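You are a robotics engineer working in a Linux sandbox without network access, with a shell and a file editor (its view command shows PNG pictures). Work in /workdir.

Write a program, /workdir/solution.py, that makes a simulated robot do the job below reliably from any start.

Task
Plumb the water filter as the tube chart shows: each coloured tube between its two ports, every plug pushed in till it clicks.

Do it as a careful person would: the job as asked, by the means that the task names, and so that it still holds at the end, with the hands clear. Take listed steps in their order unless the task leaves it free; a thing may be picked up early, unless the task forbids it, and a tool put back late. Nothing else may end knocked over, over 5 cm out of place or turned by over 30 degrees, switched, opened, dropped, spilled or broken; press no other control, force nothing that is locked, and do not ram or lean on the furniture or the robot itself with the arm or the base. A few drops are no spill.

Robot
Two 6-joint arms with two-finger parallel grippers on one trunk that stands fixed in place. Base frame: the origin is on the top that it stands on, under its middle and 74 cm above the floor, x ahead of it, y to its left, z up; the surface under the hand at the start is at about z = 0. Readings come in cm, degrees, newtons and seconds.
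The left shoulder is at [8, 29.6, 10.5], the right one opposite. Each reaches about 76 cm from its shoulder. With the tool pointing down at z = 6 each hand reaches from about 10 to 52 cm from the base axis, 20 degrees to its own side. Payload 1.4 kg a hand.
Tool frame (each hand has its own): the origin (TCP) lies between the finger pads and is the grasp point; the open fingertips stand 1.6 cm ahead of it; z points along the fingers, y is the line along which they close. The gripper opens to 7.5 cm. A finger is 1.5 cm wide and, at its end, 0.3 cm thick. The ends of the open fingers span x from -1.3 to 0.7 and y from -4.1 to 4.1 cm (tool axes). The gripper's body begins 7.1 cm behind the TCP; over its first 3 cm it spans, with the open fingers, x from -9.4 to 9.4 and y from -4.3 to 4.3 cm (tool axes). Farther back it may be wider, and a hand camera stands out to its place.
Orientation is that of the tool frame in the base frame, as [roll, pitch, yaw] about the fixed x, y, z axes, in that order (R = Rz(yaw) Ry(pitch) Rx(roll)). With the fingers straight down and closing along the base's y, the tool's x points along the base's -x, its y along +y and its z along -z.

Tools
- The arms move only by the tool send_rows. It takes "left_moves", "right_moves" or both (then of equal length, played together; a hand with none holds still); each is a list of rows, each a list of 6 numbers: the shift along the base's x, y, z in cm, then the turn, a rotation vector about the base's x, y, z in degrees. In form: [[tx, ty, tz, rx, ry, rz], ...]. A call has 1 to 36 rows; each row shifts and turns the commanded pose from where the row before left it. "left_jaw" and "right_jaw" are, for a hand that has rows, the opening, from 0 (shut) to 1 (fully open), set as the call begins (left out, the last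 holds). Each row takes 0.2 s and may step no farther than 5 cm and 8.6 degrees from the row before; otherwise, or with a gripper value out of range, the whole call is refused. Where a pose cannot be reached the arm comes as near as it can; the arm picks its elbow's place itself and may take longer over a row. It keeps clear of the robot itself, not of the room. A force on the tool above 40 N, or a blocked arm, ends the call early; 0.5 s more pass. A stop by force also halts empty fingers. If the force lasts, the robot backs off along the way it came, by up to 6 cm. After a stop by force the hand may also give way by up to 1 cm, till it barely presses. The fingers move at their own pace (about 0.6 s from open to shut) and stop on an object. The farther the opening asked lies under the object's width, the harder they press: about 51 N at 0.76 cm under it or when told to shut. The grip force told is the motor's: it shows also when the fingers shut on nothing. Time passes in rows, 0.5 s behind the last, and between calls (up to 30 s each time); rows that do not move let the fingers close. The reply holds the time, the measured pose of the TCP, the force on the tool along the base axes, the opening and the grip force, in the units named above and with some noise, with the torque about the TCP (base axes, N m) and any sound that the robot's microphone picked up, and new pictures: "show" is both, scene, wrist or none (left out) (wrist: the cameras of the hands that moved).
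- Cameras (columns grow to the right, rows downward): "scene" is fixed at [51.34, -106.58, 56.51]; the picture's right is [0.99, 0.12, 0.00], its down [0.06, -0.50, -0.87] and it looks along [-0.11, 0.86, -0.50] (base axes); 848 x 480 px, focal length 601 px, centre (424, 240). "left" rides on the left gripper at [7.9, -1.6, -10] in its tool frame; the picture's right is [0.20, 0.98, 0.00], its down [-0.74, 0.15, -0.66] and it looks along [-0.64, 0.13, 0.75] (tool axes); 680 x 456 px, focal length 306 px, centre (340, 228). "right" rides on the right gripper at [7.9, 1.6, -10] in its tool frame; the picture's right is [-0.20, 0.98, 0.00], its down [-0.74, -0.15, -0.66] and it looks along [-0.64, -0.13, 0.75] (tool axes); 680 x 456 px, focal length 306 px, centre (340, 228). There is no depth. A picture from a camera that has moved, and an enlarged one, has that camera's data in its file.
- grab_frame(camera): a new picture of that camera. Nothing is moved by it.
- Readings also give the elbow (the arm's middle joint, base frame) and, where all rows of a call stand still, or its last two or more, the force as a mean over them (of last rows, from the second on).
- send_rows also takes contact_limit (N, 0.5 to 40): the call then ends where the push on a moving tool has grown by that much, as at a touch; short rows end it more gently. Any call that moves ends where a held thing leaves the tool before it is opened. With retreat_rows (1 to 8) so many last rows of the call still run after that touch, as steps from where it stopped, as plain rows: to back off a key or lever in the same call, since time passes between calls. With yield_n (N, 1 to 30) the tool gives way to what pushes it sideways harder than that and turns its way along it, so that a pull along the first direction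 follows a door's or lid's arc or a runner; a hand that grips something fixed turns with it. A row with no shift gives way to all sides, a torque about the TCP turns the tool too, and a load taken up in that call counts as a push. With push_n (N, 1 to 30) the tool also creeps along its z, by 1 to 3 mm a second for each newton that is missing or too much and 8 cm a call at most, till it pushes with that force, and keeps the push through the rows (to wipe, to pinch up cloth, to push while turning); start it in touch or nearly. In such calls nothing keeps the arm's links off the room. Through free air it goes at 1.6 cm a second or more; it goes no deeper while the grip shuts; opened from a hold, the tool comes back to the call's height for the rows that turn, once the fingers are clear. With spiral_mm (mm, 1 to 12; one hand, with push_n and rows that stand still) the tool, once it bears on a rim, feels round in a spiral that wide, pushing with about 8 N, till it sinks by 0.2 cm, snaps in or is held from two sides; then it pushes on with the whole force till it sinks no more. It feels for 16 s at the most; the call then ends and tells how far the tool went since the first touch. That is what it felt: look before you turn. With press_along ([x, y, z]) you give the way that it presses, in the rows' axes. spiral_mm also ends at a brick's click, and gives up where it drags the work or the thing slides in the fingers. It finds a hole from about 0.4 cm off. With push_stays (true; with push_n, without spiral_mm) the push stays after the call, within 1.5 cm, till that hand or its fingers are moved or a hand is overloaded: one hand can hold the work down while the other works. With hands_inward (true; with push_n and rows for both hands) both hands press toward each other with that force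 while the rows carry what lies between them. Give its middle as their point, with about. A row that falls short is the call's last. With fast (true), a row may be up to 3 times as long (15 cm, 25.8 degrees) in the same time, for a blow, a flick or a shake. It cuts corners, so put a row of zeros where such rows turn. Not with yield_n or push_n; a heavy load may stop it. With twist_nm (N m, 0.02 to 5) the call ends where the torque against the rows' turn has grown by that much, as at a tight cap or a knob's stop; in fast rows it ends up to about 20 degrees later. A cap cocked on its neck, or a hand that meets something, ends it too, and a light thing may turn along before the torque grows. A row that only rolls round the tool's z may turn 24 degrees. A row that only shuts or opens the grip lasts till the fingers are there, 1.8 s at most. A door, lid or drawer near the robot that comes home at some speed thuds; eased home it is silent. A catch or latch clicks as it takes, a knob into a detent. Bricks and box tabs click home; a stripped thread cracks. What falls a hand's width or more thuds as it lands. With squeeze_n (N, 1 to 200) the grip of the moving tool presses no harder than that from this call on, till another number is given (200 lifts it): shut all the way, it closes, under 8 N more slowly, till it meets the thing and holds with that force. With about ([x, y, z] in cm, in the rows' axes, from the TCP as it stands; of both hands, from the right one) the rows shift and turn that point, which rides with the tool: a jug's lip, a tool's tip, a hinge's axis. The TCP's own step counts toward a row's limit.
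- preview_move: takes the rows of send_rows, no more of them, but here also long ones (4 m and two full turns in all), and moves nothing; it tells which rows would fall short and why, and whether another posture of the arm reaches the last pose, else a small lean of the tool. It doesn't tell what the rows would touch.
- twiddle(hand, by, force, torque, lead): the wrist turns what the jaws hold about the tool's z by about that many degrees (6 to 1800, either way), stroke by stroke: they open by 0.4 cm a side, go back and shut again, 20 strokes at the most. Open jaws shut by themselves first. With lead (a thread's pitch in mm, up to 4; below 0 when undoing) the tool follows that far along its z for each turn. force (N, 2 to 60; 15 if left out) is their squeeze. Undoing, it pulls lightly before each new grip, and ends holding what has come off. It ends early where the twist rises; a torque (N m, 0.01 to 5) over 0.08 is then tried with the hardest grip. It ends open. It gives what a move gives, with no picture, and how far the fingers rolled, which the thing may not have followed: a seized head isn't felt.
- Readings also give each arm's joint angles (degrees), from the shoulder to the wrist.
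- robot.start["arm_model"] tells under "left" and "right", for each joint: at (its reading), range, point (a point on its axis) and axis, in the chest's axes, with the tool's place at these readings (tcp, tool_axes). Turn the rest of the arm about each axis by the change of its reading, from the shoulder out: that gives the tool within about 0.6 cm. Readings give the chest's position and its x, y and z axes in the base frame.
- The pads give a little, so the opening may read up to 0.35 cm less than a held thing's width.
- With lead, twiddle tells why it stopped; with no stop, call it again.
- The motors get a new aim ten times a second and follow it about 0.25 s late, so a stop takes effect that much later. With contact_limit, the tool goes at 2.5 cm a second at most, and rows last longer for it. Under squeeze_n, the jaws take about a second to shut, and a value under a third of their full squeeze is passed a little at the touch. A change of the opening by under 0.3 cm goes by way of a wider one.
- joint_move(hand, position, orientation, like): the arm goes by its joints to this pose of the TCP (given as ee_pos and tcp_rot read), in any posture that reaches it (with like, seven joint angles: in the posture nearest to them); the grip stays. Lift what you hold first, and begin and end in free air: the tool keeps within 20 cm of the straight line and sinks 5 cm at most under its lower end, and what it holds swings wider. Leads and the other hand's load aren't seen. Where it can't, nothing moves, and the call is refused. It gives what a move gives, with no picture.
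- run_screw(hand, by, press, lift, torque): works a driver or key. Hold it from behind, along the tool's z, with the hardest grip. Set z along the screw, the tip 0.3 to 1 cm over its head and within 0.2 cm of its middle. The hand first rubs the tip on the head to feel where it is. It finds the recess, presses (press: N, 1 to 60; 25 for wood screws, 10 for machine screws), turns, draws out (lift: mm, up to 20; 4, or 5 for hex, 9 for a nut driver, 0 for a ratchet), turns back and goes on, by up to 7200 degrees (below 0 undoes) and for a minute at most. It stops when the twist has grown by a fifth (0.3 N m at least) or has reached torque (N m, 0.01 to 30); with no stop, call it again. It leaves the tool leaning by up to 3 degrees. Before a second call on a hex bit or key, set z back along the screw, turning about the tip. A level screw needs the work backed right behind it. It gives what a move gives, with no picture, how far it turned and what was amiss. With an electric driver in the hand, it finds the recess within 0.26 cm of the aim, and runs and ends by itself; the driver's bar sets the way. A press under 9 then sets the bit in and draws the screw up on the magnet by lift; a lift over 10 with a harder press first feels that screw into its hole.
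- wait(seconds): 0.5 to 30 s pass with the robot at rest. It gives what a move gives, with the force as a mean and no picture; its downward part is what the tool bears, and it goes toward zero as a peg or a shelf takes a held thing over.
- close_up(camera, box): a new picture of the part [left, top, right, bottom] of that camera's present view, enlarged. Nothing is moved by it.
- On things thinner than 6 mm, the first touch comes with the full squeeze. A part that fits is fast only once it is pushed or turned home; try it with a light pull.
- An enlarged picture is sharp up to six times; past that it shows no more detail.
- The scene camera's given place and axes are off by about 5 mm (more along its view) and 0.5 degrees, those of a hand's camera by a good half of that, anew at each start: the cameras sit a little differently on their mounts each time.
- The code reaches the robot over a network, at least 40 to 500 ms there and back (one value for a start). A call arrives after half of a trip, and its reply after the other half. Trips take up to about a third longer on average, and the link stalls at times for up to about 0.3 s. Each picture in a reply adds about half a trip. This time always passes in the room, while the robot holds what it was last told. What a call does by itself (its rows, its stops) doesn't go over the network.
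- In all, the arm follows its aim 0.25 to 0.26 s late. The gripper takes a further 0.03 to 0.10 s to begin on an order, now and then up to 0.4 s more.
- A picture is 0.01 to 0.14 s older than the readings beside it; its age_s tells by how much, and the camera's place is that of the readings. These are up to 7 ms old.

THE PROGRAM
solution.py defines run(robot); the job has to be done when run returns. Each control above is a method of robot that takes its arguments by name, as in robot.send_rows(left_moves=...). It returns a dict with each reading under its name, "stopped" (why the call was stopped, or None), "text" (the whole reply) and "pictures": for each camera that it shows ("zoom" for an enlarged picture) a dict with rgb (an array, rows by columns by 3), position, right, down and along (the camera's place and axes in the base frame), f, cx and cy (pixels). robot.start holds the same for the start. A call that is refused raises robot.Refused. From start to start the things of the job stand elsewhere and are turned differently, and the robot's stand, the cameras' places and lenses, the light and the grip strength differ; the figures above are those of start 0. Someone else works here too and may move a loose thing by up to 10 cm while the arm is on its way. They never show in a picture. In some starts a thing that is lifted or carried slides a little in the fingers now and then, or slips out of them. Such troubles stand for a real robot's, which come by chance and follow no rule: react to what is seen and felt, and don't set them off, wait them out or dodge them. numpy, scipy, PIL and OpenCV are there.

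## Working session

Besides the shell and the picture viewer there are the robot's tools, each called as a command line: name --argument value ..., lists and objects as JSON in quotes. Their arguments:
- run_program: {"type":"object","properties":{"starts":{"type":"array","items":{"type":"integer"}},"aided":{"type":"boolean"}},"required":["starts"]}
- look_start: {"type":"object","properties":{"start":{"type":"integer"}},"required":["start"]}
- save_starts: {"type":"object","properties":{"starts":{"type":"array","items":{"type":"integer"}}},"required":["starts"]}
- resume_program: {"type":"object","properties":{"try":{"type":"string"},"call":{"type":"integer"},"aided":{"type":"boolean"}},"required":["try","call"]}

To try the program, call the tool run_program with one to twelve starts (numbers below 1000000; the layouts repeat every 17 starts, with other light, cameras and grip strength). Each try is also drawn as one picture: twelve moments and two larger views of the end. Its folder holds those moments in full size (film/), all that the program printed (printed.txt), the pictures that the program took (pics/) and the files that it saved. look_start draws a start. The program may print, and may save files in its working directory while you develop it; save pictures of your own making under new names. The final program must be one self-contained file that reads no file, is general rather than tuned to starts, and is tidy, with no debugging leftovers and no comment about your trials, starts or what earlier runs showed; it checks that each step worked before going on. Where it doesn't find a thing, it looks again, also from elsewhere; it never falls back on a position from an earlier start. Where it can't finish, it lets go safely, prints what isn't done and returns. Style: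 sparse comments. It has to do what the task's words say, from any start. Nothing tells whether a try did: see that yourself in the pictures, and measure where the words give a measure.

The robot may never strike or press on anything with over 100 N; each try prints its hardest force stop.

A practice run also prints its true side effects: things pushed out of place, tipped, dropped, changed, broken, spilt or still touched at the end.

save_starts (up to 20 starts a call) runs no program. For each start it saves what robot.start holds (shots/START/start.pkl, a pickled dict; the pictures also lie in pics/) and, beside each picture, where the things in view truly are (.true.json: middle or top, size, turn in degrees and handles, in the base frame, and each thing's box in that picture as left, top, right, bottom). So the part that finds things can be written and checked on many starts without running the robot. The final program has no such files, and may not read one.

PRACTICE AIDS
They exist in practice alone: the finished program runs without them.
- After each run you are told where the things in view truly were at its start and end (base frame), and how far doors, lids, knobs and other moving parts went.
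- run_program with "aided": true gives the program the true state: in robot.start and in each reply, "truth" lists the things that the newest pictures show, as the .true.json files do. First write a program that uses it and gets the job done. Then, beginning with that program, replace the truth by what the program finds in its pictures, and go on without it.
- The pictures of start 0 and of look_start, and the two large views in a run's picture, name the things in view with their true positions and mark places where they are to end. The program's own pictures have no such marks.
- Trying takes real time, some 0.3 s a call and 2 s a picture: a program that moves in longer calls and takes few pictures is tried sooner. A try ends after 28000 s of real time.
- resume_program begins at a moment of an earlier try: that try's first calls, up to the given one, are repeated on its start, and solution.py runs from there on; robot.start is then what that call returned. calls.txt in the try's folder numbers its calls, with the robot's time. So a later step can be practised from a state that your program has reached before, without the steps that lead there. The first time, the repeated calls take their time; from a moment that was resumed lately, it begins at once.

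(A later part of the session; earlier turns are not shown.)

```bash
cd /workdir; cat parts/p5_sight.py
```

```text
# Hue and its tolerance, least saturation, and the chroma from which on a colour counts a little and fully
HUES = {'red': (3, 20, 0.25, 0.2, 0.6), 'orange': (25, 18, 0.45, 0.27, 0.65), 'yellow': (51, 22, 0.2, 0.18, 0.7),
        'green': (130, 55, 0.1, 0.05, 0.32), 'blue': (224, 22, 0.25, 0.1, 0.5)}
COLOURS = [*HUES, 'black']
RING = heading(np.arange(0, 360, 45.))[:, :2]
BALL = unit(np.stack(grid(*[[-1, -0.4, 0.4, 1]] * 3), 1))


def ramp(value, low, high):
    return np.clip((value - low) / (high - low), 0, 1)


def plate_colour(views, board):
    rim = [(x, y, 0.5) for x in np.linspace(-12, 12, 13) for y in (-20, 20)]
    rim = apply(board, rim + [(x, y, 0.5) for x in (-12.1, 12.1) for y in np.linspace(-20, 20, 13)])
    seen = np.concatenate([view.sample(view.pixels(), view.project(rim)[None])[0] for view in views])
    seen = seen[np.isfinite(seen).all(1)]
    return np.median(seen[seen.sum(1) >= np.median(seen.sum(1))], 0)


def tint(view, colour, white):
    """The view's picture in four layers: how much each pixel looks like a colour, and its balanced rgb."""
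    rgb = cv2.GaussianBlur(view.rgb.astype(np.float32), (0, 0), np.clip(view.f / 700, 0.6, 2)) / np.float32(white)
    hue, saturation, value = cv2.split(cv2.cvtColor(rgb, cv2.COLOR_RGB2HSV))
    if colour == 'black':
        like = np.clip(1.15 - np.hypot(saturation / 0.42, np.maximum(value - 0.4, 0) / 0.45), 0, 1)
    else:
        middle, tolerance, pale, weak, full = HUES[colour]
        like = (ramp(abs(wrap(hue - middle)), tolerance, 0.4 * tolerance) * ramp(saturation, pale, pale + 0.18)
                * ramp(saturation * value, weak, full))
    layers = np.dstack([like, rgb]).astype(np.float32)
    layers[view.hidden > 0] = np.nan
    return layers


def plug_outline(eye, middle, axis):
    """Points on the outlines of plugs as seen from an eye, their outward normals and their weights."""
    toward = eye - middle
    height = (toward * axis).sum(-1, keepdims=True)
    radial = toward - height * axis
    far = norm(radial)[:, None]
    u, v = unit(radial)[:, None], np.cross(axis, unit(radial))[:, None]
    graze = np.arccos(PLUG_RADIUS / np.maximum(far, PLUG_RADIUS))
    side_on = far / norm(toward)[:, None]
    flank = np.tile(np.r_[np.linspace(-0.95, 0.95, 5), -1.72], (len(middle), 2))
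    arc = np.linspace(-0.85, 0.85, 8)
    facing, behind = graze * arc, np.pi + (np.pi - graze) * arc
    phi = np.c_[graze * np.repeat([-1, 1], 6), np.where(height > PLUG_FRONT, behind, facing),
                np.where(height < -PLUG_FRONT, behind, facing)]
    along = np.c_[flank, np.full_like(facing, PLUG_FRONT), np.full_like(facing, -PLUG_FRONT - 0.03)]
    radius = np.where(along < -1.5, 0.46, PLUG_RADIUS)
    out = np.cos(phi)[..., None] * u + np.sin(phi)[..., None] * v
    points = middle[:, None] + along[..., None] * axis[:, None] + radius[..., None] * out
    tangent = np.cross(axis[:, None], out)
    tangent[:, :12] = axis[:, None]
    normal = unit(np.cross(tangent, points - eye))
    normal *= np.sign((normal * (points - middle[:, None])).sum(-1, keepdims=True))
    weight = np.ones_like(phi)
    weight[:, :12] = np.where(flank < -1.5, ramp(side_on, 0.72, 0.85), side_on)
    weight[:, 20:] = 1 - ramp(side_on, 0.25, 0.5) * np.maximum(abs(np.sin(phi[:, 20:])) < 0.7, ramp(side_on, 0.6, 0.8))
    return points, normal, weight


def plug_match(shots, middle, axis, blur):
    """How well plugs at these poses fit each of the tinted views (about 1 at best)."""
    scores = []
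    for view, layers in shots:
        eye = view.camera[:3, 3]
        points, normal, weight = plug_outline(eye, middle, axis)
        pixel = norm(middle.mean(0) - eye) / view.f
        edge = 0
        for depth in (max(blur, 1.6 * pixel), max(0.4 * blur, 0.8 * pixel)):
            inner, outer = (view.sample_at(layers, points + k * depth * normal) for k in (-1, 1))
            step = np.minimum(abs(inner - outer)[..., 1:].max(-1) / 0.25, 1)
            edge = edge + np.nan_to_num(0.35 * (inner - outer)[..., 0] + 0.15 * step * (0.3 + 0.7 * inner[..., 0]), nan=0.1)
        spine = middle[:, None] + np.array([-3.2, -2.6, -2.0, -1.0, 0, 0.8, 1.9, 2.35])[:, None] * axis[:, None]
        seen = view.sample_at(layers, spine)
        like, stem = np.nan_to_num(seen[..., 0], nan=0.4), seen[:, 6:, 1:]
        grey = np.nan_to_num(ramp(np.ptp(stem, axis=2), 0.16, 0.06) * ramp(stem.mean(2), 0.4, 0.6), nan=0.3)
        side_on = ramp(norm(np.cross(unit(eye - middle), axis)), 0.3, 0.6)
        scores.append(0.7 * (edge * weight).sum(1) / weight.sum(1) + 0.1 * like[:, 3:6].mean(1)
                      + 0.12 * side_on * (like[:, :3].mean(1) + (grey - like[:, 6:]).mean(1)))
    return np.array(scores)


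def fit_plug(shots, middle, axis, spread, frame=np.eye(3), pull=0.0):
    """The best plug near a guess, within a spread of shifts and turns in a frame; and its match in each view."""
    rng = np.random.default_rng(1)
    mean, cover = np.zeros(6), np.eye(6)

    def placed(v):
        return middle + (v * spread)[:, :3] @ frame.T, turn((v * spread)[:, 3:] @ frame.T) @ axis

    for blur in (0.35, 0.25, 0.2, 0.15, 0.12, 0.1, 0.08, 0.07, 0.06):
        v = rng.multivariate_normal(mean, cover, 200)
        elite = v[np.argsort(pull * (v * v).sum(1) - plug_match(shots, *placed(v), blur).mean(0))[:22]]
        mean, cover = elite.mean(0), 0.15 * cover + 1.2 * (elite - mean).T @ (elite - mean) / len(elite)
    middle, axis = placed(mean[None])
    return middle[0], axis[0], plug_match(shots, middle, axis, 0.25)[:, 0]


def sharp_edges(view):
    """Two layers with the cosine and sine of twice the direction of each sharp edge, strong or faint."""
    size = view.f / 1480
    light = np.log(view.rgb.astype(np.float32) + 25)
    light = 3 * light - 2 * light.mean(2, keepdims=True)
    light = cv2.GaussianBlur(light, (0, 0), 1.2 * size) - cv2.GaussianBlur(light, (0, 0), 4 * size)
    slope = (cv2.Sobel(light, -1, 1, 0) + 1j * cv2.Sobel(light, -1, 0, 1)) * size / 8
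    energy = (abs(slope) ** 2).sum(2)
    edges = (slope ** 2).sum(2) / (cv2.GaussianBlur(energy, (0, 0), 3 * size) + 0.3 * energy + 1e-4)
    return np.dstack([edges.real, edges.imag]).astype(np.float32)


def rim_pattern(view, middle, axis, closing):
    """Pixels on the rims of plugs seen from behind between the fingers, and the edges to be expected there."""
    along, radius = np.repeat([[PLUG_REAR, PLUG_REAR, -1.19, 1.09], [0.42, 0.48, 0.745, 0.745]], 36, 1)
    phi = np.radians(np.arange(144) * 10.)[:, None]
    across = unit(np.cross(axis, closing))[:, None]
    out = np.cos(phi) * across + np.sin(phi) * np.cross(axis[:, None], across)
    points = middle[:, None] + along[:, None] * axis[:, None] + radius[:, None] * out
    bore, neck, shoulder, front = np.split((unit(view.camera[:3, 3] - points) * out).sum(-1), 4, 1)
    weight = np.c_[0.7 + 0 * bore, 1 + 0 * neck, ramp(shoulder, 0.015, -0.015) + 0.4 * ramp(shoulder, 0.02, 0.06),
                   ramp(front, -0.015, 0.015)] * (abs(np.sin(phi[:, 0])) * radius < 0.63) / 36
    uv = view.project(points)
    x, y = unit(view.project(points + 0.01 * np.cross(axis[:, None], out)) - uv).transpose(2, 0, 1)
    return uv, weight[..., None] * np.stack([y * y - x * x, -2 * x * y], -1)


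def held_plug(view, tool, grip):
    """How a plug sits in the fingers (middle and axis in the tool's axes), and how well that matches."""
    R, pivot = tool[:3, :3], grip[0] - 1.2 * grip[1]
    ways = np.array([np.cross([0, 1, 0], grip[1]), [0, 1, 0], unit(pivot - apply(inverse(tool), view.camera[:3, 3]))])
    scale = view.project(apply(tool, pivot + ways[:2])) - view.project(apply(tool, pivot))
    edges, best = sharp_edges(view), np.zeros(5)

    def placed(v):
        axis = turn(v[:, 3:] @ ways[1::-1]) @ grip[1]
        return pivot + v[:, :3] @ ways + 1.2 * axis, axis

    for size, counts in ((1, (18, 9, 1, 14, 0)), (0.4, (3, 3, 2, 3, 3)), (0.2, (2, 2, 2, 2, 2))):
        steps = [size * step * np.arange(-n, n + 1) for step, n in zip((0.033, 0.033, 0.5, 1.5, 1.5), counts)]
        shifts, poses = np.stack(grid(*steps[:2], 0, 0, 0), 1), best + np.stack(grid(0, 0, *steps[2:]), 1)
        middle, axis = placed(poses)
        blurred = cv2.GaussianBlur(edges, (0, 0), (0.6 + 1.4 * size) * view.f / 1480)
        match = np.array([np.einsum('spk,pk->s', view.sample(blurred, uv + (shifts[:, :2] @ scale)[:, None], 0), pattern)
                          for uv, pattern in zip(*rim_pattern(view, apply(tool, middle), axis @ R.T, R[:, 1]))])
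        tried = (poses[:, None] + shifts).reshape(-1, 5)
        k = (match.ravel() - 0.02 * ((tried / [0.3, 0.15, 0.6, 8, 2]) ** 2).sum(1)).argmax()
        best = tried[k]
    return tuple(part[0] * [1, 0, 1] for part in placed(best[None])), match.ravel()[k]


def likeness_at(shots, points):
    """Each view's likeness at the points (rows, columns, 3); nan where it doesn't see them."""
    return np.array([view.sample_at(layers[..., 0], points) for view, layers in shots])


def average(values, axis=0):
    return np.nansum(values, axis) / (np.isfinite(values).sum(axis) + 0.1)


def plug_spots(shots, points, count, combine):
    """Those of the points (rows, columns, 3) where the colour is as thick as a plug and no thicker."""
    points = points[combine(likeness_at(shots, points)) > 0.35]
    points = points[::1 + len(points) // 30000]
    if not len(points):
        return []
    thick = []
    for view, layers in shots:
        uv, scale = view.project(points), view.f / norm(points - view.camera[:3, 3])[:, None, None]
        core, around = (view.sample(layers[..., 0], uv[:, None] + r * scale * RING) for r in (0.55, 1.5))
        thick.append(np.sort(core, 1)[:, :4].mean(1) + 0 * core.sum(1) - np.sort(np.nan_to_num(around, nan=0.4), 1)[:, :5].mean(1))
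    thick, spots = combine(np.array(thick) + 0 * likeness_at(shots, points[None])[:, 0]), []
    while len(spots) < count and thick.max() > 0.12:
        spots.append(points[thick.argmax()])
        thick[norm(points - spots[-1]) < 1.2] = 0
    return spots


def distinct(found, least):
    plugs = []
    for middle, axis, score in sorted(found, key=lambda plug: -plug[2]):
        if score > least and all(1.3 < norm(middle - other[0]) < 20 and score > 0.7 * other[2] for other in plugs):
            plugs.append((middle, axis, score))
    return plugs[:2]


def table_grid(centre, reach, step, height):
    x, y = np.meshgrid(*[np.arange(-reach, reach, step)] * 2, indexing='ij')
    return np.stack([x + centre[0], y + centre[1], np.full_like(x, height)], -1)


def lying_plugs(shots, centre, reach, least=0.45):
    """The one or two plugs that lie on the table, as (middle, axis, match)."""
    found = []
    for spot in plug_spots(shots, table_grid(centre, reach, 0.3, PLUG_RADIUS), 6, average):
        near = sorted((s for s in shots if s[0].sees(spot)), key=lambda s: norm(s[0].camera[:3, 3] - spot))[:3]
        if near:
            yaw, along = grid(np.arange(0, 360, 12.), [-0.7, 0, 0.7])
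            middles = spot + along[:, None] * heading(yaw)
            k = plug_match(near, middles, heading(yaw), 0.35).mean(0).argmax()
            middle, axis, match = fit_plug(near, middles[k], heading(yaw[k]), [0.3, 0.3, 0, 0, 0, 8])
            found.append((middle, axis, match.mean()))
    return distinct(found, least)


def sag(length):
    """How far the free plug of a tube hangs below an upright one."""
    return 0.2 * (length - 4.7)


def leaning(seat, away, middle):
    """The axis of that plug; it points a little toward the upright one, and away from where it would hang by itself."""
    inward = np.where(middle[..., 2:] < seat[2], 0.19, 0.11) * unit((seat - middle) * [1, 1, 0])
    return unit(-UP + inward + (middle - seat - BESIDE * away) * [1, 1, 0] / 7.5)


def hanging_plug(shots, room, seat, away, length, rest):
    """The free plug beside an upright one, as (middle, axis, match); it is likeliest at `rest`."""
    def odds(middles, axes):
        spine = middles[:, None] + np.array([-1, 0.8, 2.3])[:, None] * axes[:, None]
        free = (room.firm_distance(spine) - [PLUG_RADIUS, PLUG_RADIUS, 0.35]).min(1)
        raised, aside = middles[:, 2] - seat[2] + sag(length), norm((middles - seat - BESIDE * away)[:, :2])
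        unpropped = np.minimum(free, np.maximum(raised, 0.3 * aside))
        return (0.5 * np.minimum(free + 0.3, 0) + 0.3 * np.minimum(raised + 0.3, 0) - 0.15 * ramp(unpropped, 0.4, 1.4)
                - 0.12 * ramp(norm(middles - rest), 0.6, 2.5) - 0.1 * ramp(aside, 2.5, 8))

    def merged(match):
        return np.sort(match, 0)[len(shots) > 2:].mean(0)

    x, y, z = grid(*[np.arange(-8.4, 8.5, 0.3)] * 2, np.arange(-sag(length), 2.4, 0.3))
    middles = seat + np.stack([x, y, z], 1)[abs(np.hypot(x, y) - 5.5) < 3]
    rated = odds(middles, leaning(seat, away, middles))
    middles, rated, found = middles[rated > -0.28], rated[rated > -0.28], []
    rated += in_parts(lambda part: merged(plug_match(shots, part, leaning(seat, away, part), 0.35)), middles, 2000)
    for _ in range(3):
        guess = middles[rated.argmax()]
        rated[norm(middles - guess) < 1.5] = -9
        middle, axis, match = fit_plug(shots, guess, leaning(seat, away, guess), [0.2, 0.2, 0.2 * (len(shots) > 1), 3, 3, 3], pull=0.006)
        found.append((middle, axis, merged(match) + odds(middle[None], axis[None])[0]))
    return max(found, key=lambda plug: plug[2])


def raised_plugs(shots, room, centre, reach):
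    """The loose plugs near a point, in any pose, that two views or more show."""
    space = np.concatenate([table_grid(centre, reach, 0.35, z) for z in np.arange(0.75, 10.5, 0.35)])
    found, rng = [], np.random.default_rng(2)

    def fits(middles, axes):
        inside = room.firm_distance(middles[:, None] + np.array([-1, 0.8, 2.2])[:, None] * axes[:, None]) - [0.4, 0.4, -0.2]
        return 0.5 * np.minimum(inside.min(1), 0) - 0.15 * np.maximum(middles[:, 2] - 9.5, 0)

    for spot in plug_spots(shots, space, 6, lambda v: np.sort(np.nan_to_num(v, nan=0.3), 0)[-2:][0]):
        axes = unit(rng.normal(size=(900, 3)))
        middles = spot + rng.uniform(-1.2, 1.2, (len(axes), 1)) * axes
        k = (plug_match(shots, middles, axes, 0.35).mean(0) + fits(middles, axes)).argmax()
        middle, axis, match = fit_plug(shots, middles[k], axes[k], [0.3, 0.3, 0.3, 8, 8, 8])
        found.append((middle, axis, np.sort(match)[-2:][0] + fits(middle[None], axis[None])[0]))
    return distinct(found, 0.33)


def tube_trace(shots, plugs):
    """Points, a centimetre or so apart, on the lying tube that starts at these plugs."""
    points = table_grid(plugs[0][0], 22, 0.25, TUBE_RADIUS + 0.1)
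    like = average(likeness_at(shots, points)).astype(np.float32)
    ridge = like - cv2.morphologyEx(like, cv2.MORPH_OPEN, np.ones((11, 11))) > 0.3
    parts = ndimage.label(ndimage.binary_dilation(ridge, iterations=2))[0]
    own = parts[np.min([norm(points - middle + 2 * axis) for middle, axis, _ in plugs], 0) < 1]
    points = points[ridge & np.isin(parts, own[own > 0])]
    return points[np.unique(np.round(points / 1.2), axis=0, return_index=True)[1]]


def chart_points(u, w):
    lean = np.radians(CHART_LEAN)
    return np.stack([w * np.sin(lean), u, 0.2 + w * np.cos(lean)], -1)


def read_chart(views, board, white):
    """The chart's pose and the two ports that it gives each colour; or None."""
    dots = chart_points(0.78 * PORT_XYZ[:, 1], 0.69 * PORT_XYZ[:, 0] + 18.06)
    patch = chart_points(*(0.4 * np.r_[[[0, 0]], RING[::2]]).T) - chart_points(*np.zeros(2))
    spots = (dots[:, None] + patch).reshape(-1, 3)
    views = [view for view in views if apply(inverse(board), view.camera[:3, 3])[0] < 15]
    shots = [[(view, tint(view, colour, white)[..., :1].copy()) for view in views] for colour in COLOURS]

    def colours(places):
        points = apply(board @ pose(turn(places[:, 2:] * UP), places * [1, 1, 0]), spots)
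        seen = np.array([average(likeness_at(s, points)) for s in shots])
        return seen.reshape(len(COLOURS), len(places), 12, -1).mean(3)

    def score(places):
        like = colours(places)
        return like.max(0).mean(1) + np.sort(like, 2)[..., -2:].mean((0, 2))

    places = np.stack(grid(np.arange(12, 28, 0.8), np.arange(-15, 15, 0.8), np.arange(-15, 16, 3.)), 1)
    for size in (1, 0.4):
        places = places[in_parts(score, places).argmax()] + size * np.stack(grid(*[np.linspace(-1, 1, 7)] * 3), 1) * [0.6, 0.6, 2]
    best = places[score(places).argmax()]
    like = colours(best[None])[:, 0]
    ports = {colour: np.flatnonzero(like.argmax(0) == k) for k, colour in enumerate(COLOURS)}
    if like.max(0).min() < 0.3 or any(len(pair) != 2 for pair in ports.values()):
        return None
    return board @ flat_pose(*best), ports


def filter_view(view, room):
    """A copy of a view that knows what the filter covers, with the plugs that are in place hidden."""
    view, eye = copy.copy(view), view.camera[:3, 3]
    view.hidden, view.depth = view.hidden.copy(), np.full(view.hidden.shape, 999, np.float32)
    balls = np.concatenate([np.c_[np.linspace(row[:3], row[3:6], 12), np.full(12, row[6] - 0.1)] for row in room.filter_rods()])
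    for ball in balls[np.argsort(-norm(balls[:, :3] - eye))]:
        if (ball[:3] - eye) @ view.camera[:3, 2] > 2 * ball[3]:
            hull = cv2.convexHull(view.project(ball[:3] + ball[3] * BALL).astype(np.int32))
            cv2.fillConvexPoly(view.depth, hull, float(norm(ball[:3] - eye)))
    for k in room.plugged:
        seat = apply(room.cal.board, PORT_XYZ[k])
        view.hide(np.r_[seat + 0.5 * UP + 0.95 * BALL, seat + 2.4 * UP + 0.9 * BALL])
    return view


def table_view(view, room):
    """A copy of a view with the filter, the chart and the robot hidden."""
    view = copy.copy(view)
    view.hidden = view.hidden.copy()
    view.hide(apply(room.cal.board, np.stack(grid([-12.5, 12.5], [-20.5, 20.5], [0, 0.5]), 1)))
    for row in np.concatenate([room.filter_rods(), room.robot]):
        view.hide(np.maximum(np.r_[row[:3] + row[6] * BALL, row[3:6] + row[6] * BALL], [-99, -99, 0]))
    if room.chart is not None:
        face = chart_points(*grid([-CHART_HALF, CHART_HALF], np.linspace(0, CHART_HEIGHT, 9)))
        view.hide(apply(room.chart, face), 2)
    return view
```

```bash
cd /workdir; cat parts/p6_plan.py
```

```text
SLANT, PLUMB = np.float64(-41), np.float64(90)
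OPEN, AJAR, NARROW, LIFT = 3.4, 3.0, 2.6, 12.0
FIRST, SECOND = (3.5, 3.9), (1.5, 3.0)  # how far over and behind its port a first and a second plug arrive
STEM = PLUG_TIP - PLUG_FRONT
FINGERTIPS = np.array([(x, y, 1.6) for x in (0.55, -0.3) for y in (-0.85, 0.85)])
BEARINGS = np.arange(0, 360, 10.)


def usual_grip(theta):
    """A plug's middle and axis in the tool's axes; one that can be pushed in is held by its rear."""
    t = np.radians(theta)
    axis, pad = np.stack([np.sin(t), 0 * t, np.cos(t)], -1), np.array([0.05, 0, 1.0])
    return pad + ((abs(theta) < 55) * (1.3 - axis @ pad))[..., None] * axis, axis


def slant_of(grip):
    return np.degrees(np.arctan2(grip[1][..., 0], grip[1][..., 2]))


def grip_of(tool, middle, axis):
    """How the fingers hold a plug that they have closed on."""
    return apply(inverse(tool), middle) * [1, 0, 1], unit(axis @ tool[:3, :3] * [1, 0, 1])


def holding(grip, middle, axis, closing):
    """Tool poses that bring a held plug to a place, with the fingers closing along a direction."""
    R = tool_axes(axis, closing, slant_of(grip))
    return pose(R, middle - (R @ grip[0][..., None])[..., 0])


def spun(axis, theta, spin):
    """The line of closing that is level, with the fingers pointing down, when spin is 0."""
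    across = unit(np.cross(axis, UP) + [1e-6, 0, 0]) * np.sign(theta)[..., None]
    spin = np.radians(spin)[..., None]
    return np.cos(spin) * across + np.sin(spin) * np.cross(axis, across)


def grasps(middle, axis, theta, spin=0.0):
    T = holding(usual_grip(theta), middle, axis, spun(axis, theta, spin))
    return shifted(T, np.maximum(0.1 - apply(T, FINGERTIPS)[..., 2].min(-1), 0)[..., None] * UP)


def drawn_back(T, axis, back, up):
    """The tool moved away from a plug, across its axis."""
    return shifted(T, np.asarray(back)[..., None] * np.cross(axis, T[..., :3, 1]) + np.asarray(up)[..., None] * UP)


def u_line(middle, axis, side, length):
    """Points along a tube in its rest shape, from one plug's tip round to the other's."""
    back = np.array([-PLUG_TIP, 2, length / 2, length - 2, length, length - 2, length / 2, 2, -PLUG_TIP])
    across = U_WIDTH * np.array([0, 0, 0, 0, 0.5, 1, 1, 1, 1])
    return middle[..., None, :] - back[:, None] * axis[..., None, :] + across[:, None] * side[..., None, :]


def hanging_line(middle, axis, side, length):
    """The like for a tube that is held by one plug; its far half hangs from the bend, down to the table."""
    bend = middle + length * unit(-axis - 0.27 * norm(axis[..., :2])[..., None] * UP)
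    leg = unit(0.9 * axis - UP)
    line = np.stack([middle + PLUG_TIP * axis, middle - 2 * axis, (middle - length * axis + 2 * bend + 3 * middle) / 6, bend,
                     *(bend + 4.2 * side + k * leg for k in (2, length / 2, length, length + 4.5))], -2)
    return np.maximum(line, [-999, -999, PLUG_RADIUS])


def densify(line, parts=3):
    steps = np.arange((line.shape[-2] - 1) * parts + 1) / parts
    return np.maximum(1 - abs(steps[:, None] - np.arange(line.shape[-2])), 0) @ line


def plug_rod(middle, axis):
    return rods([middle + 0.9 * axis, middle - 0.8 * axis], PLUG_RADIUS)


def arch_rods(a, b, axis, length):
    """The space in and under a tube from an upright plug at a to a plug at b, whose end makes the last two rods."""
    span = (b - a) * [1, 1, 0]
    rise = np.sqrt(max(length ** 2 - 0.2 * norm(span) ** 2, 16))
    level = np.array([[0.4], [0.6], [0.82], [1]])
    lean = -axis * [1, 1, 0] * 0.25 / max(norm(axis[:2]), 0.25)
    middle = (a + b) / 2 + rise * (level * UP + level ** 1.3 * lean)
    half = np.array([[0.44], [0.36], [0.22], [0.02]]) * span + np.array([[0.3], [0.6], [1.1], [0.4]]) * unit(span)
    return np.concatenate([rods([a, *(middle - half), *(middle + half)[::-1]], 0.7),
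                           np.c_[middle - half, middle + half, np.full(4, 0.3)][:3],
                           rods([middle[0] + half[0], b], 0.5), plug_rod(b, axis)])


def ease(room, poses, gap, ignore=(), enough=36, bonus=0.0, spare=4):
    """How comfortable each sequence of tool poses is: about 1 at best, below -5 if it is not possible.

    The most promising ones are tried till enough are found.
    """
    q = room.cal.reading(poses)
    limber = np.minimum(joint_room(q).min(-1) - spare, 12) / 20
    for T in room.mishaps:
        bonus = bonus - 0.5 * (norm(apply(poses[:, 0], MARKS) - apply(T, MARKS)).max(1) < 3.5)
    order = np.argsort(-limber - bonus)
    order, rated = order[limber[order] > 0][:300], np.full(len(q), -9.0)
    for part in np.array_split(order, 1 + len(order) // 20):
        firm, soft = room.clearances(q[part].reshape(-1, 6), gap, ignore).reshape(q[part].shape[:2] + (2,)).min(1).T
        rated[part] = np.where(firm < -0.25, -9, limber[part] + 1.5 * np.minimum(firm, 0.2) + 0.3 * np.minimum(soft, 0.6)
                               + 0.4 * np.minimum(soft + 0.6, 0))
        if (rated > 0).sum() >= enough:
            break
    return rated + bonus


def port_ease(room, port, grip, colour, hover, spare=4):
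    """The ease of pushing a held plug into a port and leaving it, for each bearing."""
    seated = holding(grip, port + PLUG_FRONT * UP, -UP, room.across(BEARINGS))
    poses = [seated, *(drawn_back(seated, -UP, *step) for step in ((0, hover[0] + STEM), (hover[1], hover[0] + STEM), (4, 1)))]
    aims = sprung(np.nan_to_num(room.cal.reading(seated)), grip[0] + PLUG_TIP * grip[1], np.array([0, 0, 23, 0, 0, 0]))
    strain = np.minimum(own_room(aims, *body_spheres('right', aims, forward('right', aims), 1.3)[:2]) - 1.5, joint_room(aims) / 3)
    return ease(room, np.stack(poses, 1), 2.2, (colour,), bonus=0.25 * np.clip(strain, -4, 0), spare=spare)


def withdrawal(T, axis, back, early, late, parts):
    """Poses by which the hand draws back from a standing plug, rising at once or toward the end."""
    return np.stack([drawn_back(T, axis, back * part, early * (1 - np.exp(-back * part / 1.4)) + late * part ** 2)
                     for part in parts], -3)


def way_out(room, T, axis, gap):
    """The best such way that ends clear of the tubes."""
    back, early, late = grid([4., 5.5, 7, 9], [0., 1, 2, 3.2], [0.5, 2, 4])
    poses = withdrawal(T, axis, back, early, late, (0.1, 0.2, 0.35, 0.5, 0.7, 1))
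    q = room.cal.reading(poses)
    free = room.clearances(q.reshape(-1, 6), gap).reshape(q.shape[:2] + (2,))
    rated = (5 * np.minimum(free[..., 0], 0.5).mean(1) + 3 * np.minimum(free[..., 0].min(1), 0)
             + 0.5 * np.minimum(free[..., 1], 0).mean(1) + np.minimum(free[:, -1].min(1), 1.2)
             - 0.05 * np.hypot(back, early + late) + 0.5 * np.minimum(joint_room(q).min(1) - 3, 0))
    return poses[rated.argmax()]


def lift_of(plug):
    return max(PORT_TOP + PLUG_TIP + SECOND[0] - plug[0][2], 0.8) * UP


def way_up(room, T, plug):
    """Poses that lift a hanging plug. From a low one the hand first draws its camera out of the tube's loop."""
    for back in (3.5, 2.5, 1.5) if plug[0][2] < LOW else ():
        for rise in (0.4, 1.4, 2.4):
            way = drawn_back(T, plug[1], back * np.array([0.5, 1, 1]), [0.6 * rise, rise, max(lift_of(plug)[2], rise)])
            q, spine = room.cal.reading(way), way[:, None, :3, 3] - T[:3, 3] + plug[0] + np.array([[0.8], [2.3]]) * plug[1]
            free = min(room.clearances(q, 1.3)[:, 0].min(), (room.firm_distance(spine) - [PLUG_RADIUS, 0.35]).min())
            if free > 0 and joint_room(q).min() > 2:
                return way[1:]
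    return [shifted(T, lift_of(plug))]


def setting_down(plug, goal):
    """The move that bears a plug's tip on that of a goal, and turns its axis most of the way."""
    R = turn_onto(plug[1], unit(0.4 * plug[1] + 0.6 * goal[1]))
    return pose(R, goal[0] + PLUG_TIP * goal[1] - 0.45 * UP - R @ (plug[0] + PLUG_TIP * plug[1]))


def second_grasp(room, colour, seat, plug, length, ends, move=np.eye(4)):
    """The best way to take a hanging plug to a port, whose ease is given for each slant, or else through a move.

    Gives its rating, the slant and spin of the grasp, and the bearing at the port.
    """
    room = copy.copy(room)
    room.tubes = {**room.tubes, colour: np.r_[arch_rods(seat, *plug[:2], length)[:-2], plug_rod(seat, -UP)]}
    theta, spin = grid(list(ends), BEARINGS)
    T = grasps(plug[0], plug[1], theta, spin)
    twist = angle(T[:, None, :3, 1] * [1, 1, 0], room.across(BEARINGS))
    then = np.array([ends[t] for t in theta]) - (twist / 90) ** 2
    way = withdrawal(T, plug[1], 5., np.clip(7.8 - plug[0][2], 0, 3), 1., (0, 0.2, 0.45, 1))
    low = plug[0][2] < LOW
    # At a steep slant the hand's camera bears on the tube's bend, and a plug with nothing under it gives way
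    risk = np.maximum(theta + 37, 0) / 25 * (1 + (T[:, :3, 1] @ (seat - plug[0]) > -1)) * (1 + 2 * low)
    rated = ease(room, np.concatenate([way, np.stack([shifted(T, lift_of(plug)), move @ T], 1)], 1), AJAR, enough=40,
                 bonus=then.max(1) - abs(theta + 40) / 100 - risk - 0.3 * low)
    k = rated.argmax()
    return rated[k], theta[k], spin[k], BEARINGS[then[k].argmax()]


def end_ease(room, port, other, colour):
    """The ease of a second port for each slant; a long tube from a port behind the hand would bend round its body."""
    behind = ramp(angle(room.across(BEARINGS - 90), (other - port) * [1, 1, 0]), 70, 40) * (norm(other - port) > 10)
    return {theta: port_ease(room, port, usual_grip(theta), colour, SECOND) - behind * (4.8 + theta / 10)
            for theta in np.arange(-45, -14, 5.)}


def perch(room, seat, away):
    """The nearest place where the free plug beside a seated one stands firm, pointing into a cartridge.

    Gives its middle, and the shift of its tip from where that would hang.
    """
    crests = apply(room.cal.board, np.stack(grid(np.arange(-5.25, 5.3, 0.25), CARTRIDGES, [0]), 1))
    shifts = 0.85 * (crests - seat - 3.58 * away) * [1, 1, 0]
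    middles = (seat + 4.1 * away + 0.76 * shifts) * [1, 1, 0] + ON_CREST * UP
    k = (norm(shifts) + 9 * (norm((middles - seat)[:, :2]) < 3.9)).argmin()
    return middles[k], shifts[k]


def rest_place(room, seat, away, length):
    """Where that plug is to rest, and the shift that lands it there; no shift if it is left to hang."""
    middle, shift = perch(room, seat, away)
    if norm(shift) < min(2 * sag(length) - 1.4, 2.8):
        return middle, shift
    x, y, z = apply(inverse(room.cal.board), seat + BESIDE * away)
    off = y - CARTRIDGES[abs(CARTRIDGES - y).argmin()]
    return apply(room.cal.board, [x, y + np.sign(off) * max(3 - abs(off), 0) * (abs(x) < 6.8), z - sag(length)]), None


def detour_rating(room, colour, seat, away, length, ends):
    """The rating for standing a low plug on a cartridge, and taking it from there."""
    middle, shift = perch(room, seat, away)
    if norm(shift) > 4.4:
        return -3
    return max(second_grasp(room, colour, seat, (middle, leaning(seat, away, middle)), length, ends)[0] - 1.2, -3)


def first_ports(room, colour, ports, length):
    """For either side (along the tool's y) that the other plug may be on: a rating, a port and a bearing."""
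    places, grip = apply(room.cal.board, PORT_XYZ[ports]), usual_grip(SLANT)
    ends, best = [end_ease(room, *pair, colour) for pair in (places, places[::-1])], {}
    for k in (0, 1):
        seat, first = places[k] + PLUG_FRONT * UP, port_ease(room, places[k], grip, colour, FIRST)
        for side in (1, -1):
            aways = side * room.across(BEARINGS)
            rests = [rest_place(room, seat, away, length) for away in aways]
            crowd = room.tube_distance(densify(u_line(seat, -UP, aways, length)), (colour,)).min(1)
            rated = (first + 0.3 * np.minimum(crowd - 2, 0) - (angle(aways, places[1 - k] - places[k]) / 80) ** 2
                     - [0 if shift is None else 0.08 * shift @ shift for _, shift in rests])
            promise = rated + [0.35 * rest[2] for rest, _ in rests]
            for j in [j for j in np.argsort(-promise)[:3] if rated[j] > max(best.get(side, (0,))[0] - 2.2, -2)]:
                rest, shift = rests[j]
                then = second_grasp(room, colour, seat, (rest, leaning(seat, aways[j], rest)), length, ends[1 - k])[0]
                if shift is not None:
                    landing = holding(grip, seat + shift + (STEM + 0.6) * UP, -UP, side * aways[j])
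                    then += max(min(ease(room, landing[None, None], 1.3, (colour,), spare=2)[0], 0), -3)
                elif then < 1.2:
                    then = max(then, detour_rating(room, colour, seat, aways[j], length, ends[1 - k]))
                best[side] = max(best.get(side, (-9,)), (rated[j] + then, ports[k], BEARINGS[j]))
    return best


def plumbing_order(room, tubes):
    """The hand works best from the side where no tube stands yet, so it goes outward from the best first tube."""
    tubes = sorted(tubes, key=lambda tube: -PORT_XYZ[tube.ports, 1].sum())

    def rating(tube, done):
        then = copy.copy(room)
        then.plugged = {port for other in done for port in other.ports}
        then.tubes = {other.colour: arch_rods(*apply(room.cal.board, PORT_XYZ[other.ports] + PLUG_FRONT * UP), -UP, other.length)
                      for other in done}
        return max(first_ports(then, tube.colour, tube.ports, tube.length).values(), default=(-9,))[0]

    rightward = np.array([rating(tube, tubes[:k]) for k, tube in enumerate(tubes)])
    leftward = np.array([rating(tube, tubes[k + 1:]) for k, tube in enumerate(tubes)])
    others = np.cumsum(leftward) - leftward + rightward.sum() - np.cumsum(rightward)
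    first = max(np.argsort(-others - np.maximum(leftward, rightward))[:3], key=lambda k: others[k] + rating(tubes[k], []))
    return tubes[first:] + tubes[:first][::-1]


def pick_ways(T, lift):
    return np.stack([T, shifted(T, 5 * UP), shifted(T, lift * UP)], -3)


def finger_room(plug, closing, others, gap):
    """The opening and the sideways shift that keep the fingers off other plugs."""
    sides = np.full(2, gap / 2)
    for other in others:
        offset = other[0] - plug[0]
        if abs(offset @ plug[1]) < 2.6:
            k = int(offset @ closing > 0)
            sides[k] = np.clip(abs(offset @ closing) / 2 - 0.15, 0.85, sides[k])
    return sides.sum(), (sides[1] - sides[0]) / 2 * closing


def places_to_lay(room, colour, length, side, start, theta):
    """Free places (midway between the plugs), directions, tool poses and ratings for a tube to be picked at a slant."""
    x, y, yaw = grid(np.arange(-20, 75, 2.5), np.arange(-90, 35, 2.5), np.arange(0, 360, 10.))
    centre = np.stack([x, y, np.full_like(x, PLUG_RADIUS)], 1)
    keep = np.maximum(room.overhang(centre), room.overhang(centre - length * heading(yaw)) - 3) < 0
    keep[keep] = np.repeat(room.firm_distance(centre[::36], False) > 4, 36)[keep]
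    centre, yaw = centre[keep], yaw[keep]
    for swing in (10, -10):
        middle = centre - side * U_WIDTH / 2 * heading(yaw + 90)
        q = in_parts(room.cal.reading, pick_ways(grasps(middle, heading(yaw + swing), theta), 9), 1000)
        keep = (joint_room(q).min(1) > 6) & ((theta == SLANT) | (abs(q[:, 0, 5]) < 70))
        centre, yaw, middle = centre[keep], yaw[keep], middle[keep]
    line = densify(u_line(middle, heading(yaw), side * heading(yaw + 90), length), 2)
    firm = in_parts(lambda part: room.firm_distance(part, False).min(1), line)
    soft = in_parts(lambda part: room.tube_distance(part, (colour,)).min(1), line)
    rated = 0.3 * (np.minimum(np.minimum(firm, soft + 0.5), 3.5) - 3.5)
    rated -= (norm(centre - start) + norm(centre - room.cal.board[:3, 3])) / 150
    picks = np.concatenate([pick_ways(grasps(middle, heading(yaw + swing), theta), 9)[:, ::2] for swing in (10, -10)], 1)
    return [values[firm > 1.5] for values in (centre, yaw, picks, rated - (theta != SLANT))]


def lay_way(room, colour, grip, places):
    """The rating and the tool pose for laying down a tube; its other plug is on the grip's side grip[2]."""
    centre, yaw, picks, rated = (np.repeat(values, 3, 0) for values in places)
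    theta, axis = slant_of(grip), heading(yaw)
    closing = spun(axis, theta, np.tile([0., -20, 20], len(places[0])))
    dip = np.radians(max(-SLANT - abs(theta), 0) if theta < 0 else max(60 - theta, 0))
    T = holding(grip, centre - grip[2] * U_WIDTH / 2 * spun(axis, theta, 0.0) + (0.15 + PLUG_TIP * np.sin(dip)) * UP,
                np.cos(dip) * axis - np.sin(dip) * UP, closing)
    T = shifted(T, np.maximum(0.25 - apply(T, FINGERTIPS)[..., 2].min(-1), 0)[:, None] * UP)
    ways, rated = pick_ways(T, LIFT), rated - 0.8 * abs(closing[:, 2])
    keep = joint_room(room.cal.reading(ways)).min(1) > 4
    if not keep.any():
        return -9, None
    rated = ease(room, np.concatenate([ways[keep], picks[keep]], 1), 2.6, (colour,), 12, rated[keep])
    return rated.max(), T[keep][rated.argmax()]


def lies_flat(plug):
    return abs(plug[1][2]) < 0.2 and plug[0][2] < 1.5


def pick_options(room, colour, plugs):
    """Ways to take a plug of a free tube: rating, side of the other plug, plug, slant, spin, skew, other plugs.

    A lying plug may be taken at a skew; the closing fingers then turn it.
    """
    options = []
    for plug in plugs:
        others = [other for other in plugs if other is not plug] or [(room.tubes[colour][:, :3].mean(0),)]
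        for low, high in ((60, 95), (100, 115), (120, 135), (-130, -100), (-95, -75), (-70, -15), (SLANT, SLANT)):
            theta, spin, skew = grid(np.arange(low, high + 1, 5.), np.arange(-180, 180, 7.5), np.arange(-40, 41, 10.))
            keep = (skew == 0) | (abs(spin) < 25) & (abs(theta) > 70) & lies_flat(plug)
            theta, spin, skew = theta[keep], spin[keep], skew[keep]
            T = grasps(plug[0], turn(skew[:, None] * UP) @ plug[1], theta, spin)
            askew = abs(T[:, 2, 1]) + np.maximum(T[:, 2, 2] + 0.3, 0)
            bonus = -3 * askew - abs(skew) / 60 - abs(abs(theta) - 90) / 150 + 0.1 * min(plug[2] - 0.6, 0)
            rated = ease(room, pick_ways(T, 9)[askew < 0.7], NARROW, (colour,), 5, bonus[askew < 0.7])
            if rated.size and rated.max() > -5:
                k = np.flatnonzero(askew < 0.7)[rated.argmax()]
                side = np.sign(T[k, :3, 1] @ (others[0][0] - plug[0]))
                options.append((rated.max(), side, plug, theta[k], spin[k], skew[k], others))
    return sorted(options, key=lambda option: -option[0])


def turning_pick(room, colour, options, places):
    """The best of these ways to take a tube that lets it be laid at one of the places; or None."""
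    best, choice = -5, None
    for option in options:
        if option[0] + 0.5 > best:
            rating = option[0] + lay_way(room, colour, (*usual_grip(option[3]), option[1]), places)[0]
            best, choice = (rating, option) if rating > best else (best, choice)
    return choice


def vantage(room, now, gap, points, slopes, distances, apart=(), ignore=(), wide=False):
    """A posture near `now` from which the hand's camera sees these points, and not as the eyes `apart` do.

    With wide, they may lie toward a side of the picture.
    """
    bearing, slope, distance = grid(np.arange(0, 360, 15.), slopes, distances)
    toward = -(np.sin(np.radians(slope))[:, None] * heading(bearing) + np.cos(np.radians(slope))[:, None] * UP)
    eyes = points.mean(0) - distance[:, None] * toward
    sight = points[:, None, None] + np.arange(1.5, 18)[:, None] * unit(eyes - points[:, None])[:, :, None]
    cost = 200 * ramp(room.distance(sight, ignore).min(2), 0.6, 0).mean(0) + 3 * (distance - min(distances))
    for eye in apart:
        cost += 8 * np.maximum(55 - angle(toward, points.mean(0) - eye), 0)
    k, roll, aside = grid(np.arange(len(eyes)), np.arange(0, 360, 20.), [0, -0.5, 0.5] if wide else [0])
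    R = turn(toward[k] * roll[:, None]) @ turn_onto(unit([0, -0.36, 1] + aside[:, None] * [1, 0.1, 0]), toward[k])
    q = in_parts(room.cal.reading, pose(R, eyes[k]) @ inverse(room.cal.mount), 2000)
    order = np.flatnonzero(joint_room(q) > 6)
    order = order[np.argsort((cost[k] + norm((q - now) * [1.5, 1, 1, 1, 1, 0.7]))[order])][:1500]
    for part in np.array_split(order, 1 + len(order) // 30):
        good = room.clearance(q[part], gap) > 2
        if good.any():
            return q[part[good.argmax()]]
    raise Setback('there is no place to look from')
```

```bash
cd /workdir; sed -n 1,290p parts/p7_job.py
```

```text
SURVEY = np.array([(-10, -15, 92, 85, 130, -95), (25, -15, 92, 85, 135, -100), (45, -5, 85, 85, 130, -95),
                   (0, -25, 105, 84, 90, 0), (-50, -15, 92, 85, 45, 100), (-20, -15, 92, 85, 50, 95),
                   (15, -15, 92, 85, 45, 100)], float)
POKES = np.stack(grid(*[np.arange(-0.7, 0.71, 0.07)] * 2), 1)  # places ahead of and beside a hole as seen


class Tube:
    def __init__(self, colour, ports):
        self.colour, self.ports, self.seated = colour, ports, []
        self.length = 6 + 0.54 * norm(PORT_XYZ[ports[0]] - PORT_XYZ[ports[1]])  # from its plugs to its bend
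        self.place = None
        self.away = self.rest = None  # once a plug is seated: the other's bearing from it, and where that should be
        self.plan, self.side = None, 1
        self.misses = self.turns = self.stands = 0


class Job:
    def __init__(self, robot):
        self.arm = Arm(robot)
        self.room, self.cal = self.arm.room, self.arm.cal
        self.white, self.tubes = None, []
        self.held = None  # the plug's middle and axis in the tool's axes, and the side of the other plug
        self.taken = None  # the tool's pose when it closed, and the plug's
        self.offsets = [np.array([-0.04, 0])]  # how far ahead of and beside their pictures the holes have been felt

    def port(self, index):
        return apply(self.cal.board, PORT_XYZ[index])

    def shots(self, tube, views):
        return [(view, tint(view, tube.colour, self.white)) for view in views]

    def survey(self):
        """Parks the left arm, and finds the filter, the chart and the tubes."""
        arm, views, chart = self.arm, [], None
        left, right = arm.posture('left'), arm.posture()
        arm.follow([left, np.r_[left[0], -15, 110, 80, 90, 0], PARKED], 'left')
        arm.follow([right, np.r_[right[0], -20, 100, 82, 90, 0]], gap=0)
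        for swing in (0, 12, -12):
            for q in SURVEY + [swing, 0, 0, 0, 0, 0]:
                if arm.follow([arm.posture(), q]):
                    raise Setback('the arm was stopped while looking round')
                views.append(arm.look())
            if calibrate(self.cal, views):
                self.white = plate_colour(views, self.cal.board)
                chart = read_chart(views, self.cal.board, self.white)
            if chart:
                break
        else:
            raise Setback('the filter and its chart could not be made out')
        self.room.chart = chart[0]
        self.tubes = [Tube(*item) for item in chart[1].items()]
        views = [table_view(view, self.room) for view in views]
        for tube in self.tubes:
            shots = self.shots(tube, views)
            plugs = lying_plugs(shots, self.cal.board[:3, 3], 54)
            if plugs:
                self.note_lying(tube, plugs, tube_trace(shots, plugs))
        self.room.span_table()
        self.tubes = plumbing_order(self.room, self.tubes)

    def note_lying(self, tube, plugs, trace=()):
        tube.place = np.mean([plug[0] for plug in plugs], 0)
        parts = [plug_rod(*plug[:2]) for plug in plugs]
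        if len(trace):
            parts.append(np.c_[trace, trace, np.full(len(trace), 0.5)])
        else:
            parts += [rods([middle, middle - tube.length * axis], 0.5) for middle, axis, _ in plugs]
        self.room.tubes[tube.colour] = np.concatenate(parts)

    def look_at(self, points, slopes, distances, *more):
        arm = self.arm
        arm.travel(vantage(self.room, arm.posture(), arm.gap, np.atleast_2d(points), slopes, distances, *more))
        view = arm.look()
        self.follow_filter(view)
        return view

    def follow_filter(self, view):
        """Keeps up with the filter, should it have been moved; tells whether this view shows where it is."""
        empty, board = np.setdiff1d(np.arange(len(PORTS)), list(self.room.plugged)).astype(int), self.cal.board
        ports, eye = self.port(empty), view.camera[:3, 3]
        due = (view.sees(ports[:, None] + np.c_[RING, np.zeros(8)]).all(1) & (angle(eye - ports, UP) < 55)).sum()
        if due < 2:
            return False
        for reach in (0.5, 1.7, None):
            guess = board if reach else (find_board(view, board) or [None])[0]
            moved, agree = (None, 0) if guess is None else match_board(view, guess, empty, reach or 0.5)
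            if agree >= max(2, due / 2) or (reach == 0.5 and agree >= due / 3):
                break
        else:
            return False
        change = moved @ inverse(board)
        if norm(apply(change, ports) - ports).min() > 0.3 and agree > 1:
            self.cal.board = moved
            for tube in self.tubes:
                tube.plan = None if norm(moved[:3, 3] - board[:3, 3]) > 1.5 else tube.plan
                if tube.seated:
                    parts, tube.rest = self.room.tubes[tube.colour], apply(change, tube.rest)
                    parts[:, :6] = apply(change, parts[:, :6].reshape(-1, 3)).reshape(-1, 6)
        return True

    def search_spots(self, tube):
        x, y = grid(np.arange(-10, 80, 18.), np.arange(-80, 40, 18.))
        spots = np.stack([x, y, np.full_like(x, 2)], 1)
        spots = spots[(self.room.overhang(spots) < 8) & (self.room.firm_distance(spots) > 0)]
        if tube.place is None:
            return spots
        return np.r_[[tube.place], spots[np.argsort(norm(spots - tube.place))]]

    def find_free(self, tube):
        """The plugs of a tube that is in no port: where it was last, or else anywhere on the table."""
        for k, spot in enumerate(self.search_spots(tube)):
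            try:
                view = self.look_at(spot, (0., 15, 30), (30, 36) if k else (22, 26, 30))
                shots = self.shots(tube, [table_view(view, self.room)])
                plugs = lying_plugs(shots, spot, 20)
                if plugs and (k or len(plugs) < 2 or norm(plugs[0][0] - spot) > 7):
                    spot = plugs[0][0]
                    view = self.look_at(spot, (0., 15, 30), (22, 26, 30))
                    shots = self.shots(tube, [table_view(view, self.room)])
                    plugs = lying_plugs(shots, spot, 16)
                if plugs and tube.misses < 2:
                    self.note_lying(tube, plugs, tube_trace(shots, plugs))
                    return plugs
                if plugs or self.room.firm_distance(spot, False) < 8:
                    plugs = self.find_raised(tube, plugs[0][0] if plugs else spot * [1, 1, 0] + 4 * UP, 14, [view])
                if plugs:
                    self.note_lying(tube, plugs)
                    return plugs
            except Setback:
                continue
        raise Setback('it is nowhere to be seen')

    def another_view(self, tube, spots, views, slopes, distances, wide):
        """Adds to the views of these spots one from elsewhere."""
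        spots, eyes = np.atleast_2d(spots), [view.camera[:3, 3] for view in views]
        view = self.look_at(np.r_[spots + 0.8 * UP, spots - 0.8 * UP], slopes, distances, eyes, [tube.colour], wide)
        views.append(filter_view(view, self.room))

    def find_raised(self, tube, centre, reach, views=()):
        """The loose plugs near a point, in any pose, from two views or more."""
        views, spots = [filter_view(view, self.room) for view in views], centre
        for sure in (None, 0.58, 0.5, 0.44)[len(views):]:
            self.another_view(tube, spots, views, (15., 30, 45), (26, 31, 36), False)
            if sure:
                plugs = raised_plugs(self.shots(tube, views), self.room, centre, reach)
                if plugs and plugs[0][2] > sure - 0.1 * (tube.colour == 'black'):
                    return plugs
                spots = [plug[0] for plug in plugs] or spots
        return []

    def find_hanging(self, tube):
        """The free plug of a tube whose other plug is seated."""
        views, spots = [], tube.rest
        for sure in (None, 0.48, 0.38, 0.28):
            self.another_view(tube, spots, views, (30., 40, 52), (20, 24, 29), True)
            if sure:
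                plug = hanging_plug(self.shots(tube, views), self.room, *self.stance(tube), tube.length, tube.rest)
                if plug[2] > sure:
                    return plug
                spots = [plug[0], tube.rest]
        for plug in self.find_raised(tube, self.stance(tube)[0], 24):
            return plug
        raise Setback('its second plug is not to be seen')

    def confirm(self, tube, plug, closing, lies):
        """Takes a last look at a plug from near by; gives its middle and axis."""
        view, (middle, axis) = self.arm.look(), plug[:2]
        steep = angle(view.camera[:3, 3] - middle, -axis) > 40
        frame = np.stack([axis, closing, np.cross(axis, closing)], 1)
        spread = [0.35 if steep else 0.05, 0.35, 0, 0, 0, 4] if lies else [0.03, 0.15, 0.15, 0, 0, 0]
        *seen, match = fit_plug(self.shots(tube, [view]), middle, axis, spread, frame, pull=0.005)
        if match[0] < 0.24 and tube.misses % 2 == 0:
            raise Setback('its plug is not where it was')
        return seen if lies and match[0] > 0.35 else (middle, axis)

    def close_on(self, T, middle, axis, side, behind=0):
        """Shuts the fingers on a plug, or on the tube this far behind it."""
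        arm = self.arm
        arm.settle(T, apply(inverse(T), middle - behind * axis), 3)
        if not 0.3 < arm.grip(0.15 * bool(behind)) < 1.6:
            raise Setback('the fingers missed its plug')
        slipped = arm.gap < 1.1 and not behind
        middle = middle + 1.7 * axis * (slipped and arm.gap < 0.8)
        self.held, self.taken = (*grip_of(arm.tool, middle, axis), side), (arm.tool, (middle, axis))
        if slipped:
            raise Setback('the fingers closed behind its plug')

    def take(self, tube, plug, theta, spin, skew, others):
        """Takes a plug of a free tube from above."""
        aimed, wide = turn(skew * UP) @ plug[1], OPEN + abs(skew) / 40
        closing, T = spun(aimed, theta, spin), grasps(plug[0], aimed, theta, spin)
        roomy = self.room.distance(plug[0] + np.array([[-0.6], [0.6]]) * wide * closing, [tube.colour]).min() > 0.8
        gap, shift = finger_room(plug, closing, others, wide if roomy and abs(closing[2]) < 0.2 else wide - OPEN + NARROW)
        self.arm.travel(self.cal.reading(shifted(T, shift + 5 * UP)), gap)
        middle, axis = self.confirm(tube, plug, spun(plug[1], theta, spin), lies_flat(plug))
        aimed = turn(skew * UP) @ axis
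        T = shifted(grasps(middle, aimed, theta, spin), shift - 0.5 * abs(closing[2]) * lies_flat(plug) * UP)
        self.arm.slide(drawn_back(T, aimed, -1.6 * np.sign(theta), 0))
        self.close_on(T, middle, aimed, np.sign((others[0][0] - middle) @ closing))

    def take_hanging(self, tube, plug, theta, spin, behind=0):
        T = drawn_back(grasps(plug[0] - behind * plug[1], plug[1], theta, spin), plug[1], -0.5 * bool(behind), 0)
        way = way_out(self.room, T, plug[1], AJAR)[::-1]
        self.arm.travel(self.cal.reading(way[0]), AJAR)
        self.confirm(tube, plug, T[:3, 1], False)
        self.arm.slide(*way[1:], T, contact_limit=14)
        self.close_on(T, *plug[:2], 0, behind)

    def load(self, tube):
        """The points that a carried tube fills, for poses of the tool."""
        middle, axis, side = self.held

        def points(tool):
            return densify(hanging_line(apply(tool, middle), tool[:, :3, :3] @ axis, side * tool[:, :3, 1], tube.length))

        return points

    def still_holds(self, least=1.05):
        if not least < self.arm.gap < 1.6:
            raise Setback('it slipped from the fingers')

    def lift(self, tube):
        """Lifts the hand straight up, as far as it reaches."""
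        poses = shifted(self.arm.tool, np.arange(max(LIFT + 1.8 - self.arm.tool[2, 3], 1))[:, None] * UP)
        self.arm.slide(poses[max(np.flatnonzero(joint_room(self.cal.reading(poses)) > 2), default=0)], step=2)
        self.room.tubes.pop(tube.colour, None)
        self.still_holds(0.3)

    def lay_down(self, tube, T):
        arm = self.arm
        arm.travel(self.cal.reading(shifted(T, LIFT * UP)), load=self.load(tube))
        self.still_holds(0.3)
        arm.slide(shifted(T, 0.6 * UP))
        arm.settle(T, tries=2)
        middle, axis, side = self.held
        middle, axis = apply(T, middle), unit(T[:3, :3] @ axis * [1, 1, 0])
        self.note_lying(tube, [(middle + k * side * U_WIDTH * T[:3, 1], axis, 1) for k in (0, 1)])
        arm.grip(2.6)
        self.held = None
        arm.slide(shifted(T, 6 * UP), step=2)

    def places(self, tube, start, anyhow):
        """Where a tube may be laid to be picked at the slant, or (with anyhow) else from straight above."""
        places = [places_to_lay(self.room, tube.colour, tube.length, tube.side, start, theta) for theta in (SLANT, PLUMB)[:1 + anyhow]]
        return [np.concatenate(values) for values in zip(*places)]

    def first_plug(self, tube):
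        """Takes a plug of a free tube to its port, or else lays the tube so that this can be done."""
        plugs = self.find_free(tube)
        tube.plan = tube.plan or first_ports(self.room, tube.colour, tube.ports, tube.length)
        if not tube.plan:
            raise Setback('its ports are out of reach')
        tube.side = max(tube.plan, key=tube.plan.get)
        options, top = pick_options(self.room, tube.colour, plugs), tube.plan[tube.side][0]
        for rating, side, plug, theta, spin, skew, others in options:
            if theta == SLANT and abs(spin) < 10 and rating > -0.3 and tube.plan.get(side, (-9,))[0] > top - 0.3 - 0.15 * tube.turns:
                self.take(tube, plug, theta, spin, skew, others)
                self.lift(tube)
                _, port, bearing = tube.plan[side]
                self.arm.travel(self.cal.reading(self.over(self.port(port), bearing, *FIRST)), load=self.load(tube))
                self.seat(tube, port, bearing, FIRST)
                return
        places = self.places(tube, tube.place, tube.turns % 2 == 0)
        option = turning_pick(self.room, tube.colour, options, places)
        if option is None:
            raise Setback('it lies out of reach')
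        self.take(tube, *option[2:])
        self.lift(tube)
        self.put_back(tube, places)
        tube.turns += 1

    def put_back(self, tube, places):
        rating, T = lay_way(self.room, tube.colour, self.held, places)
        if rating < -5:
            raise Setback('there is no place to lay it')
        self.lay_down(tube, T)

    def second_plug(self, tube):
        arm, room, plug = self.arm, self.room, self.find_hanging(tube)
        (seat, away), port = self.stance(tube), np.setdiff1d(tube.ports, tube.seated)[0]
        self.note_hanging(tube, plug)
        ends = end_ease(room, self.port(port), seat, tube.colour)
        rating, theta, spin, bearing = second_grasp(room, tube.colour, seat, plug, tube.length, ends)
        if plug[0][2] < LOW and rating + 0.5 * tube.stands < detour_rating(room, tube.colour, seat, away, tube.length, ends):
            self.raise_plug(tube, plug)
        elif rating > -5:
            self.take_hanging(tube, plug, theta, spin)
            arm.slide(*way_up(room, arm.tool, plug), self.over(self.port(port), bearing, *SECOND))
            self.seat(tube, port, bearing, SECOND)
        else:
```

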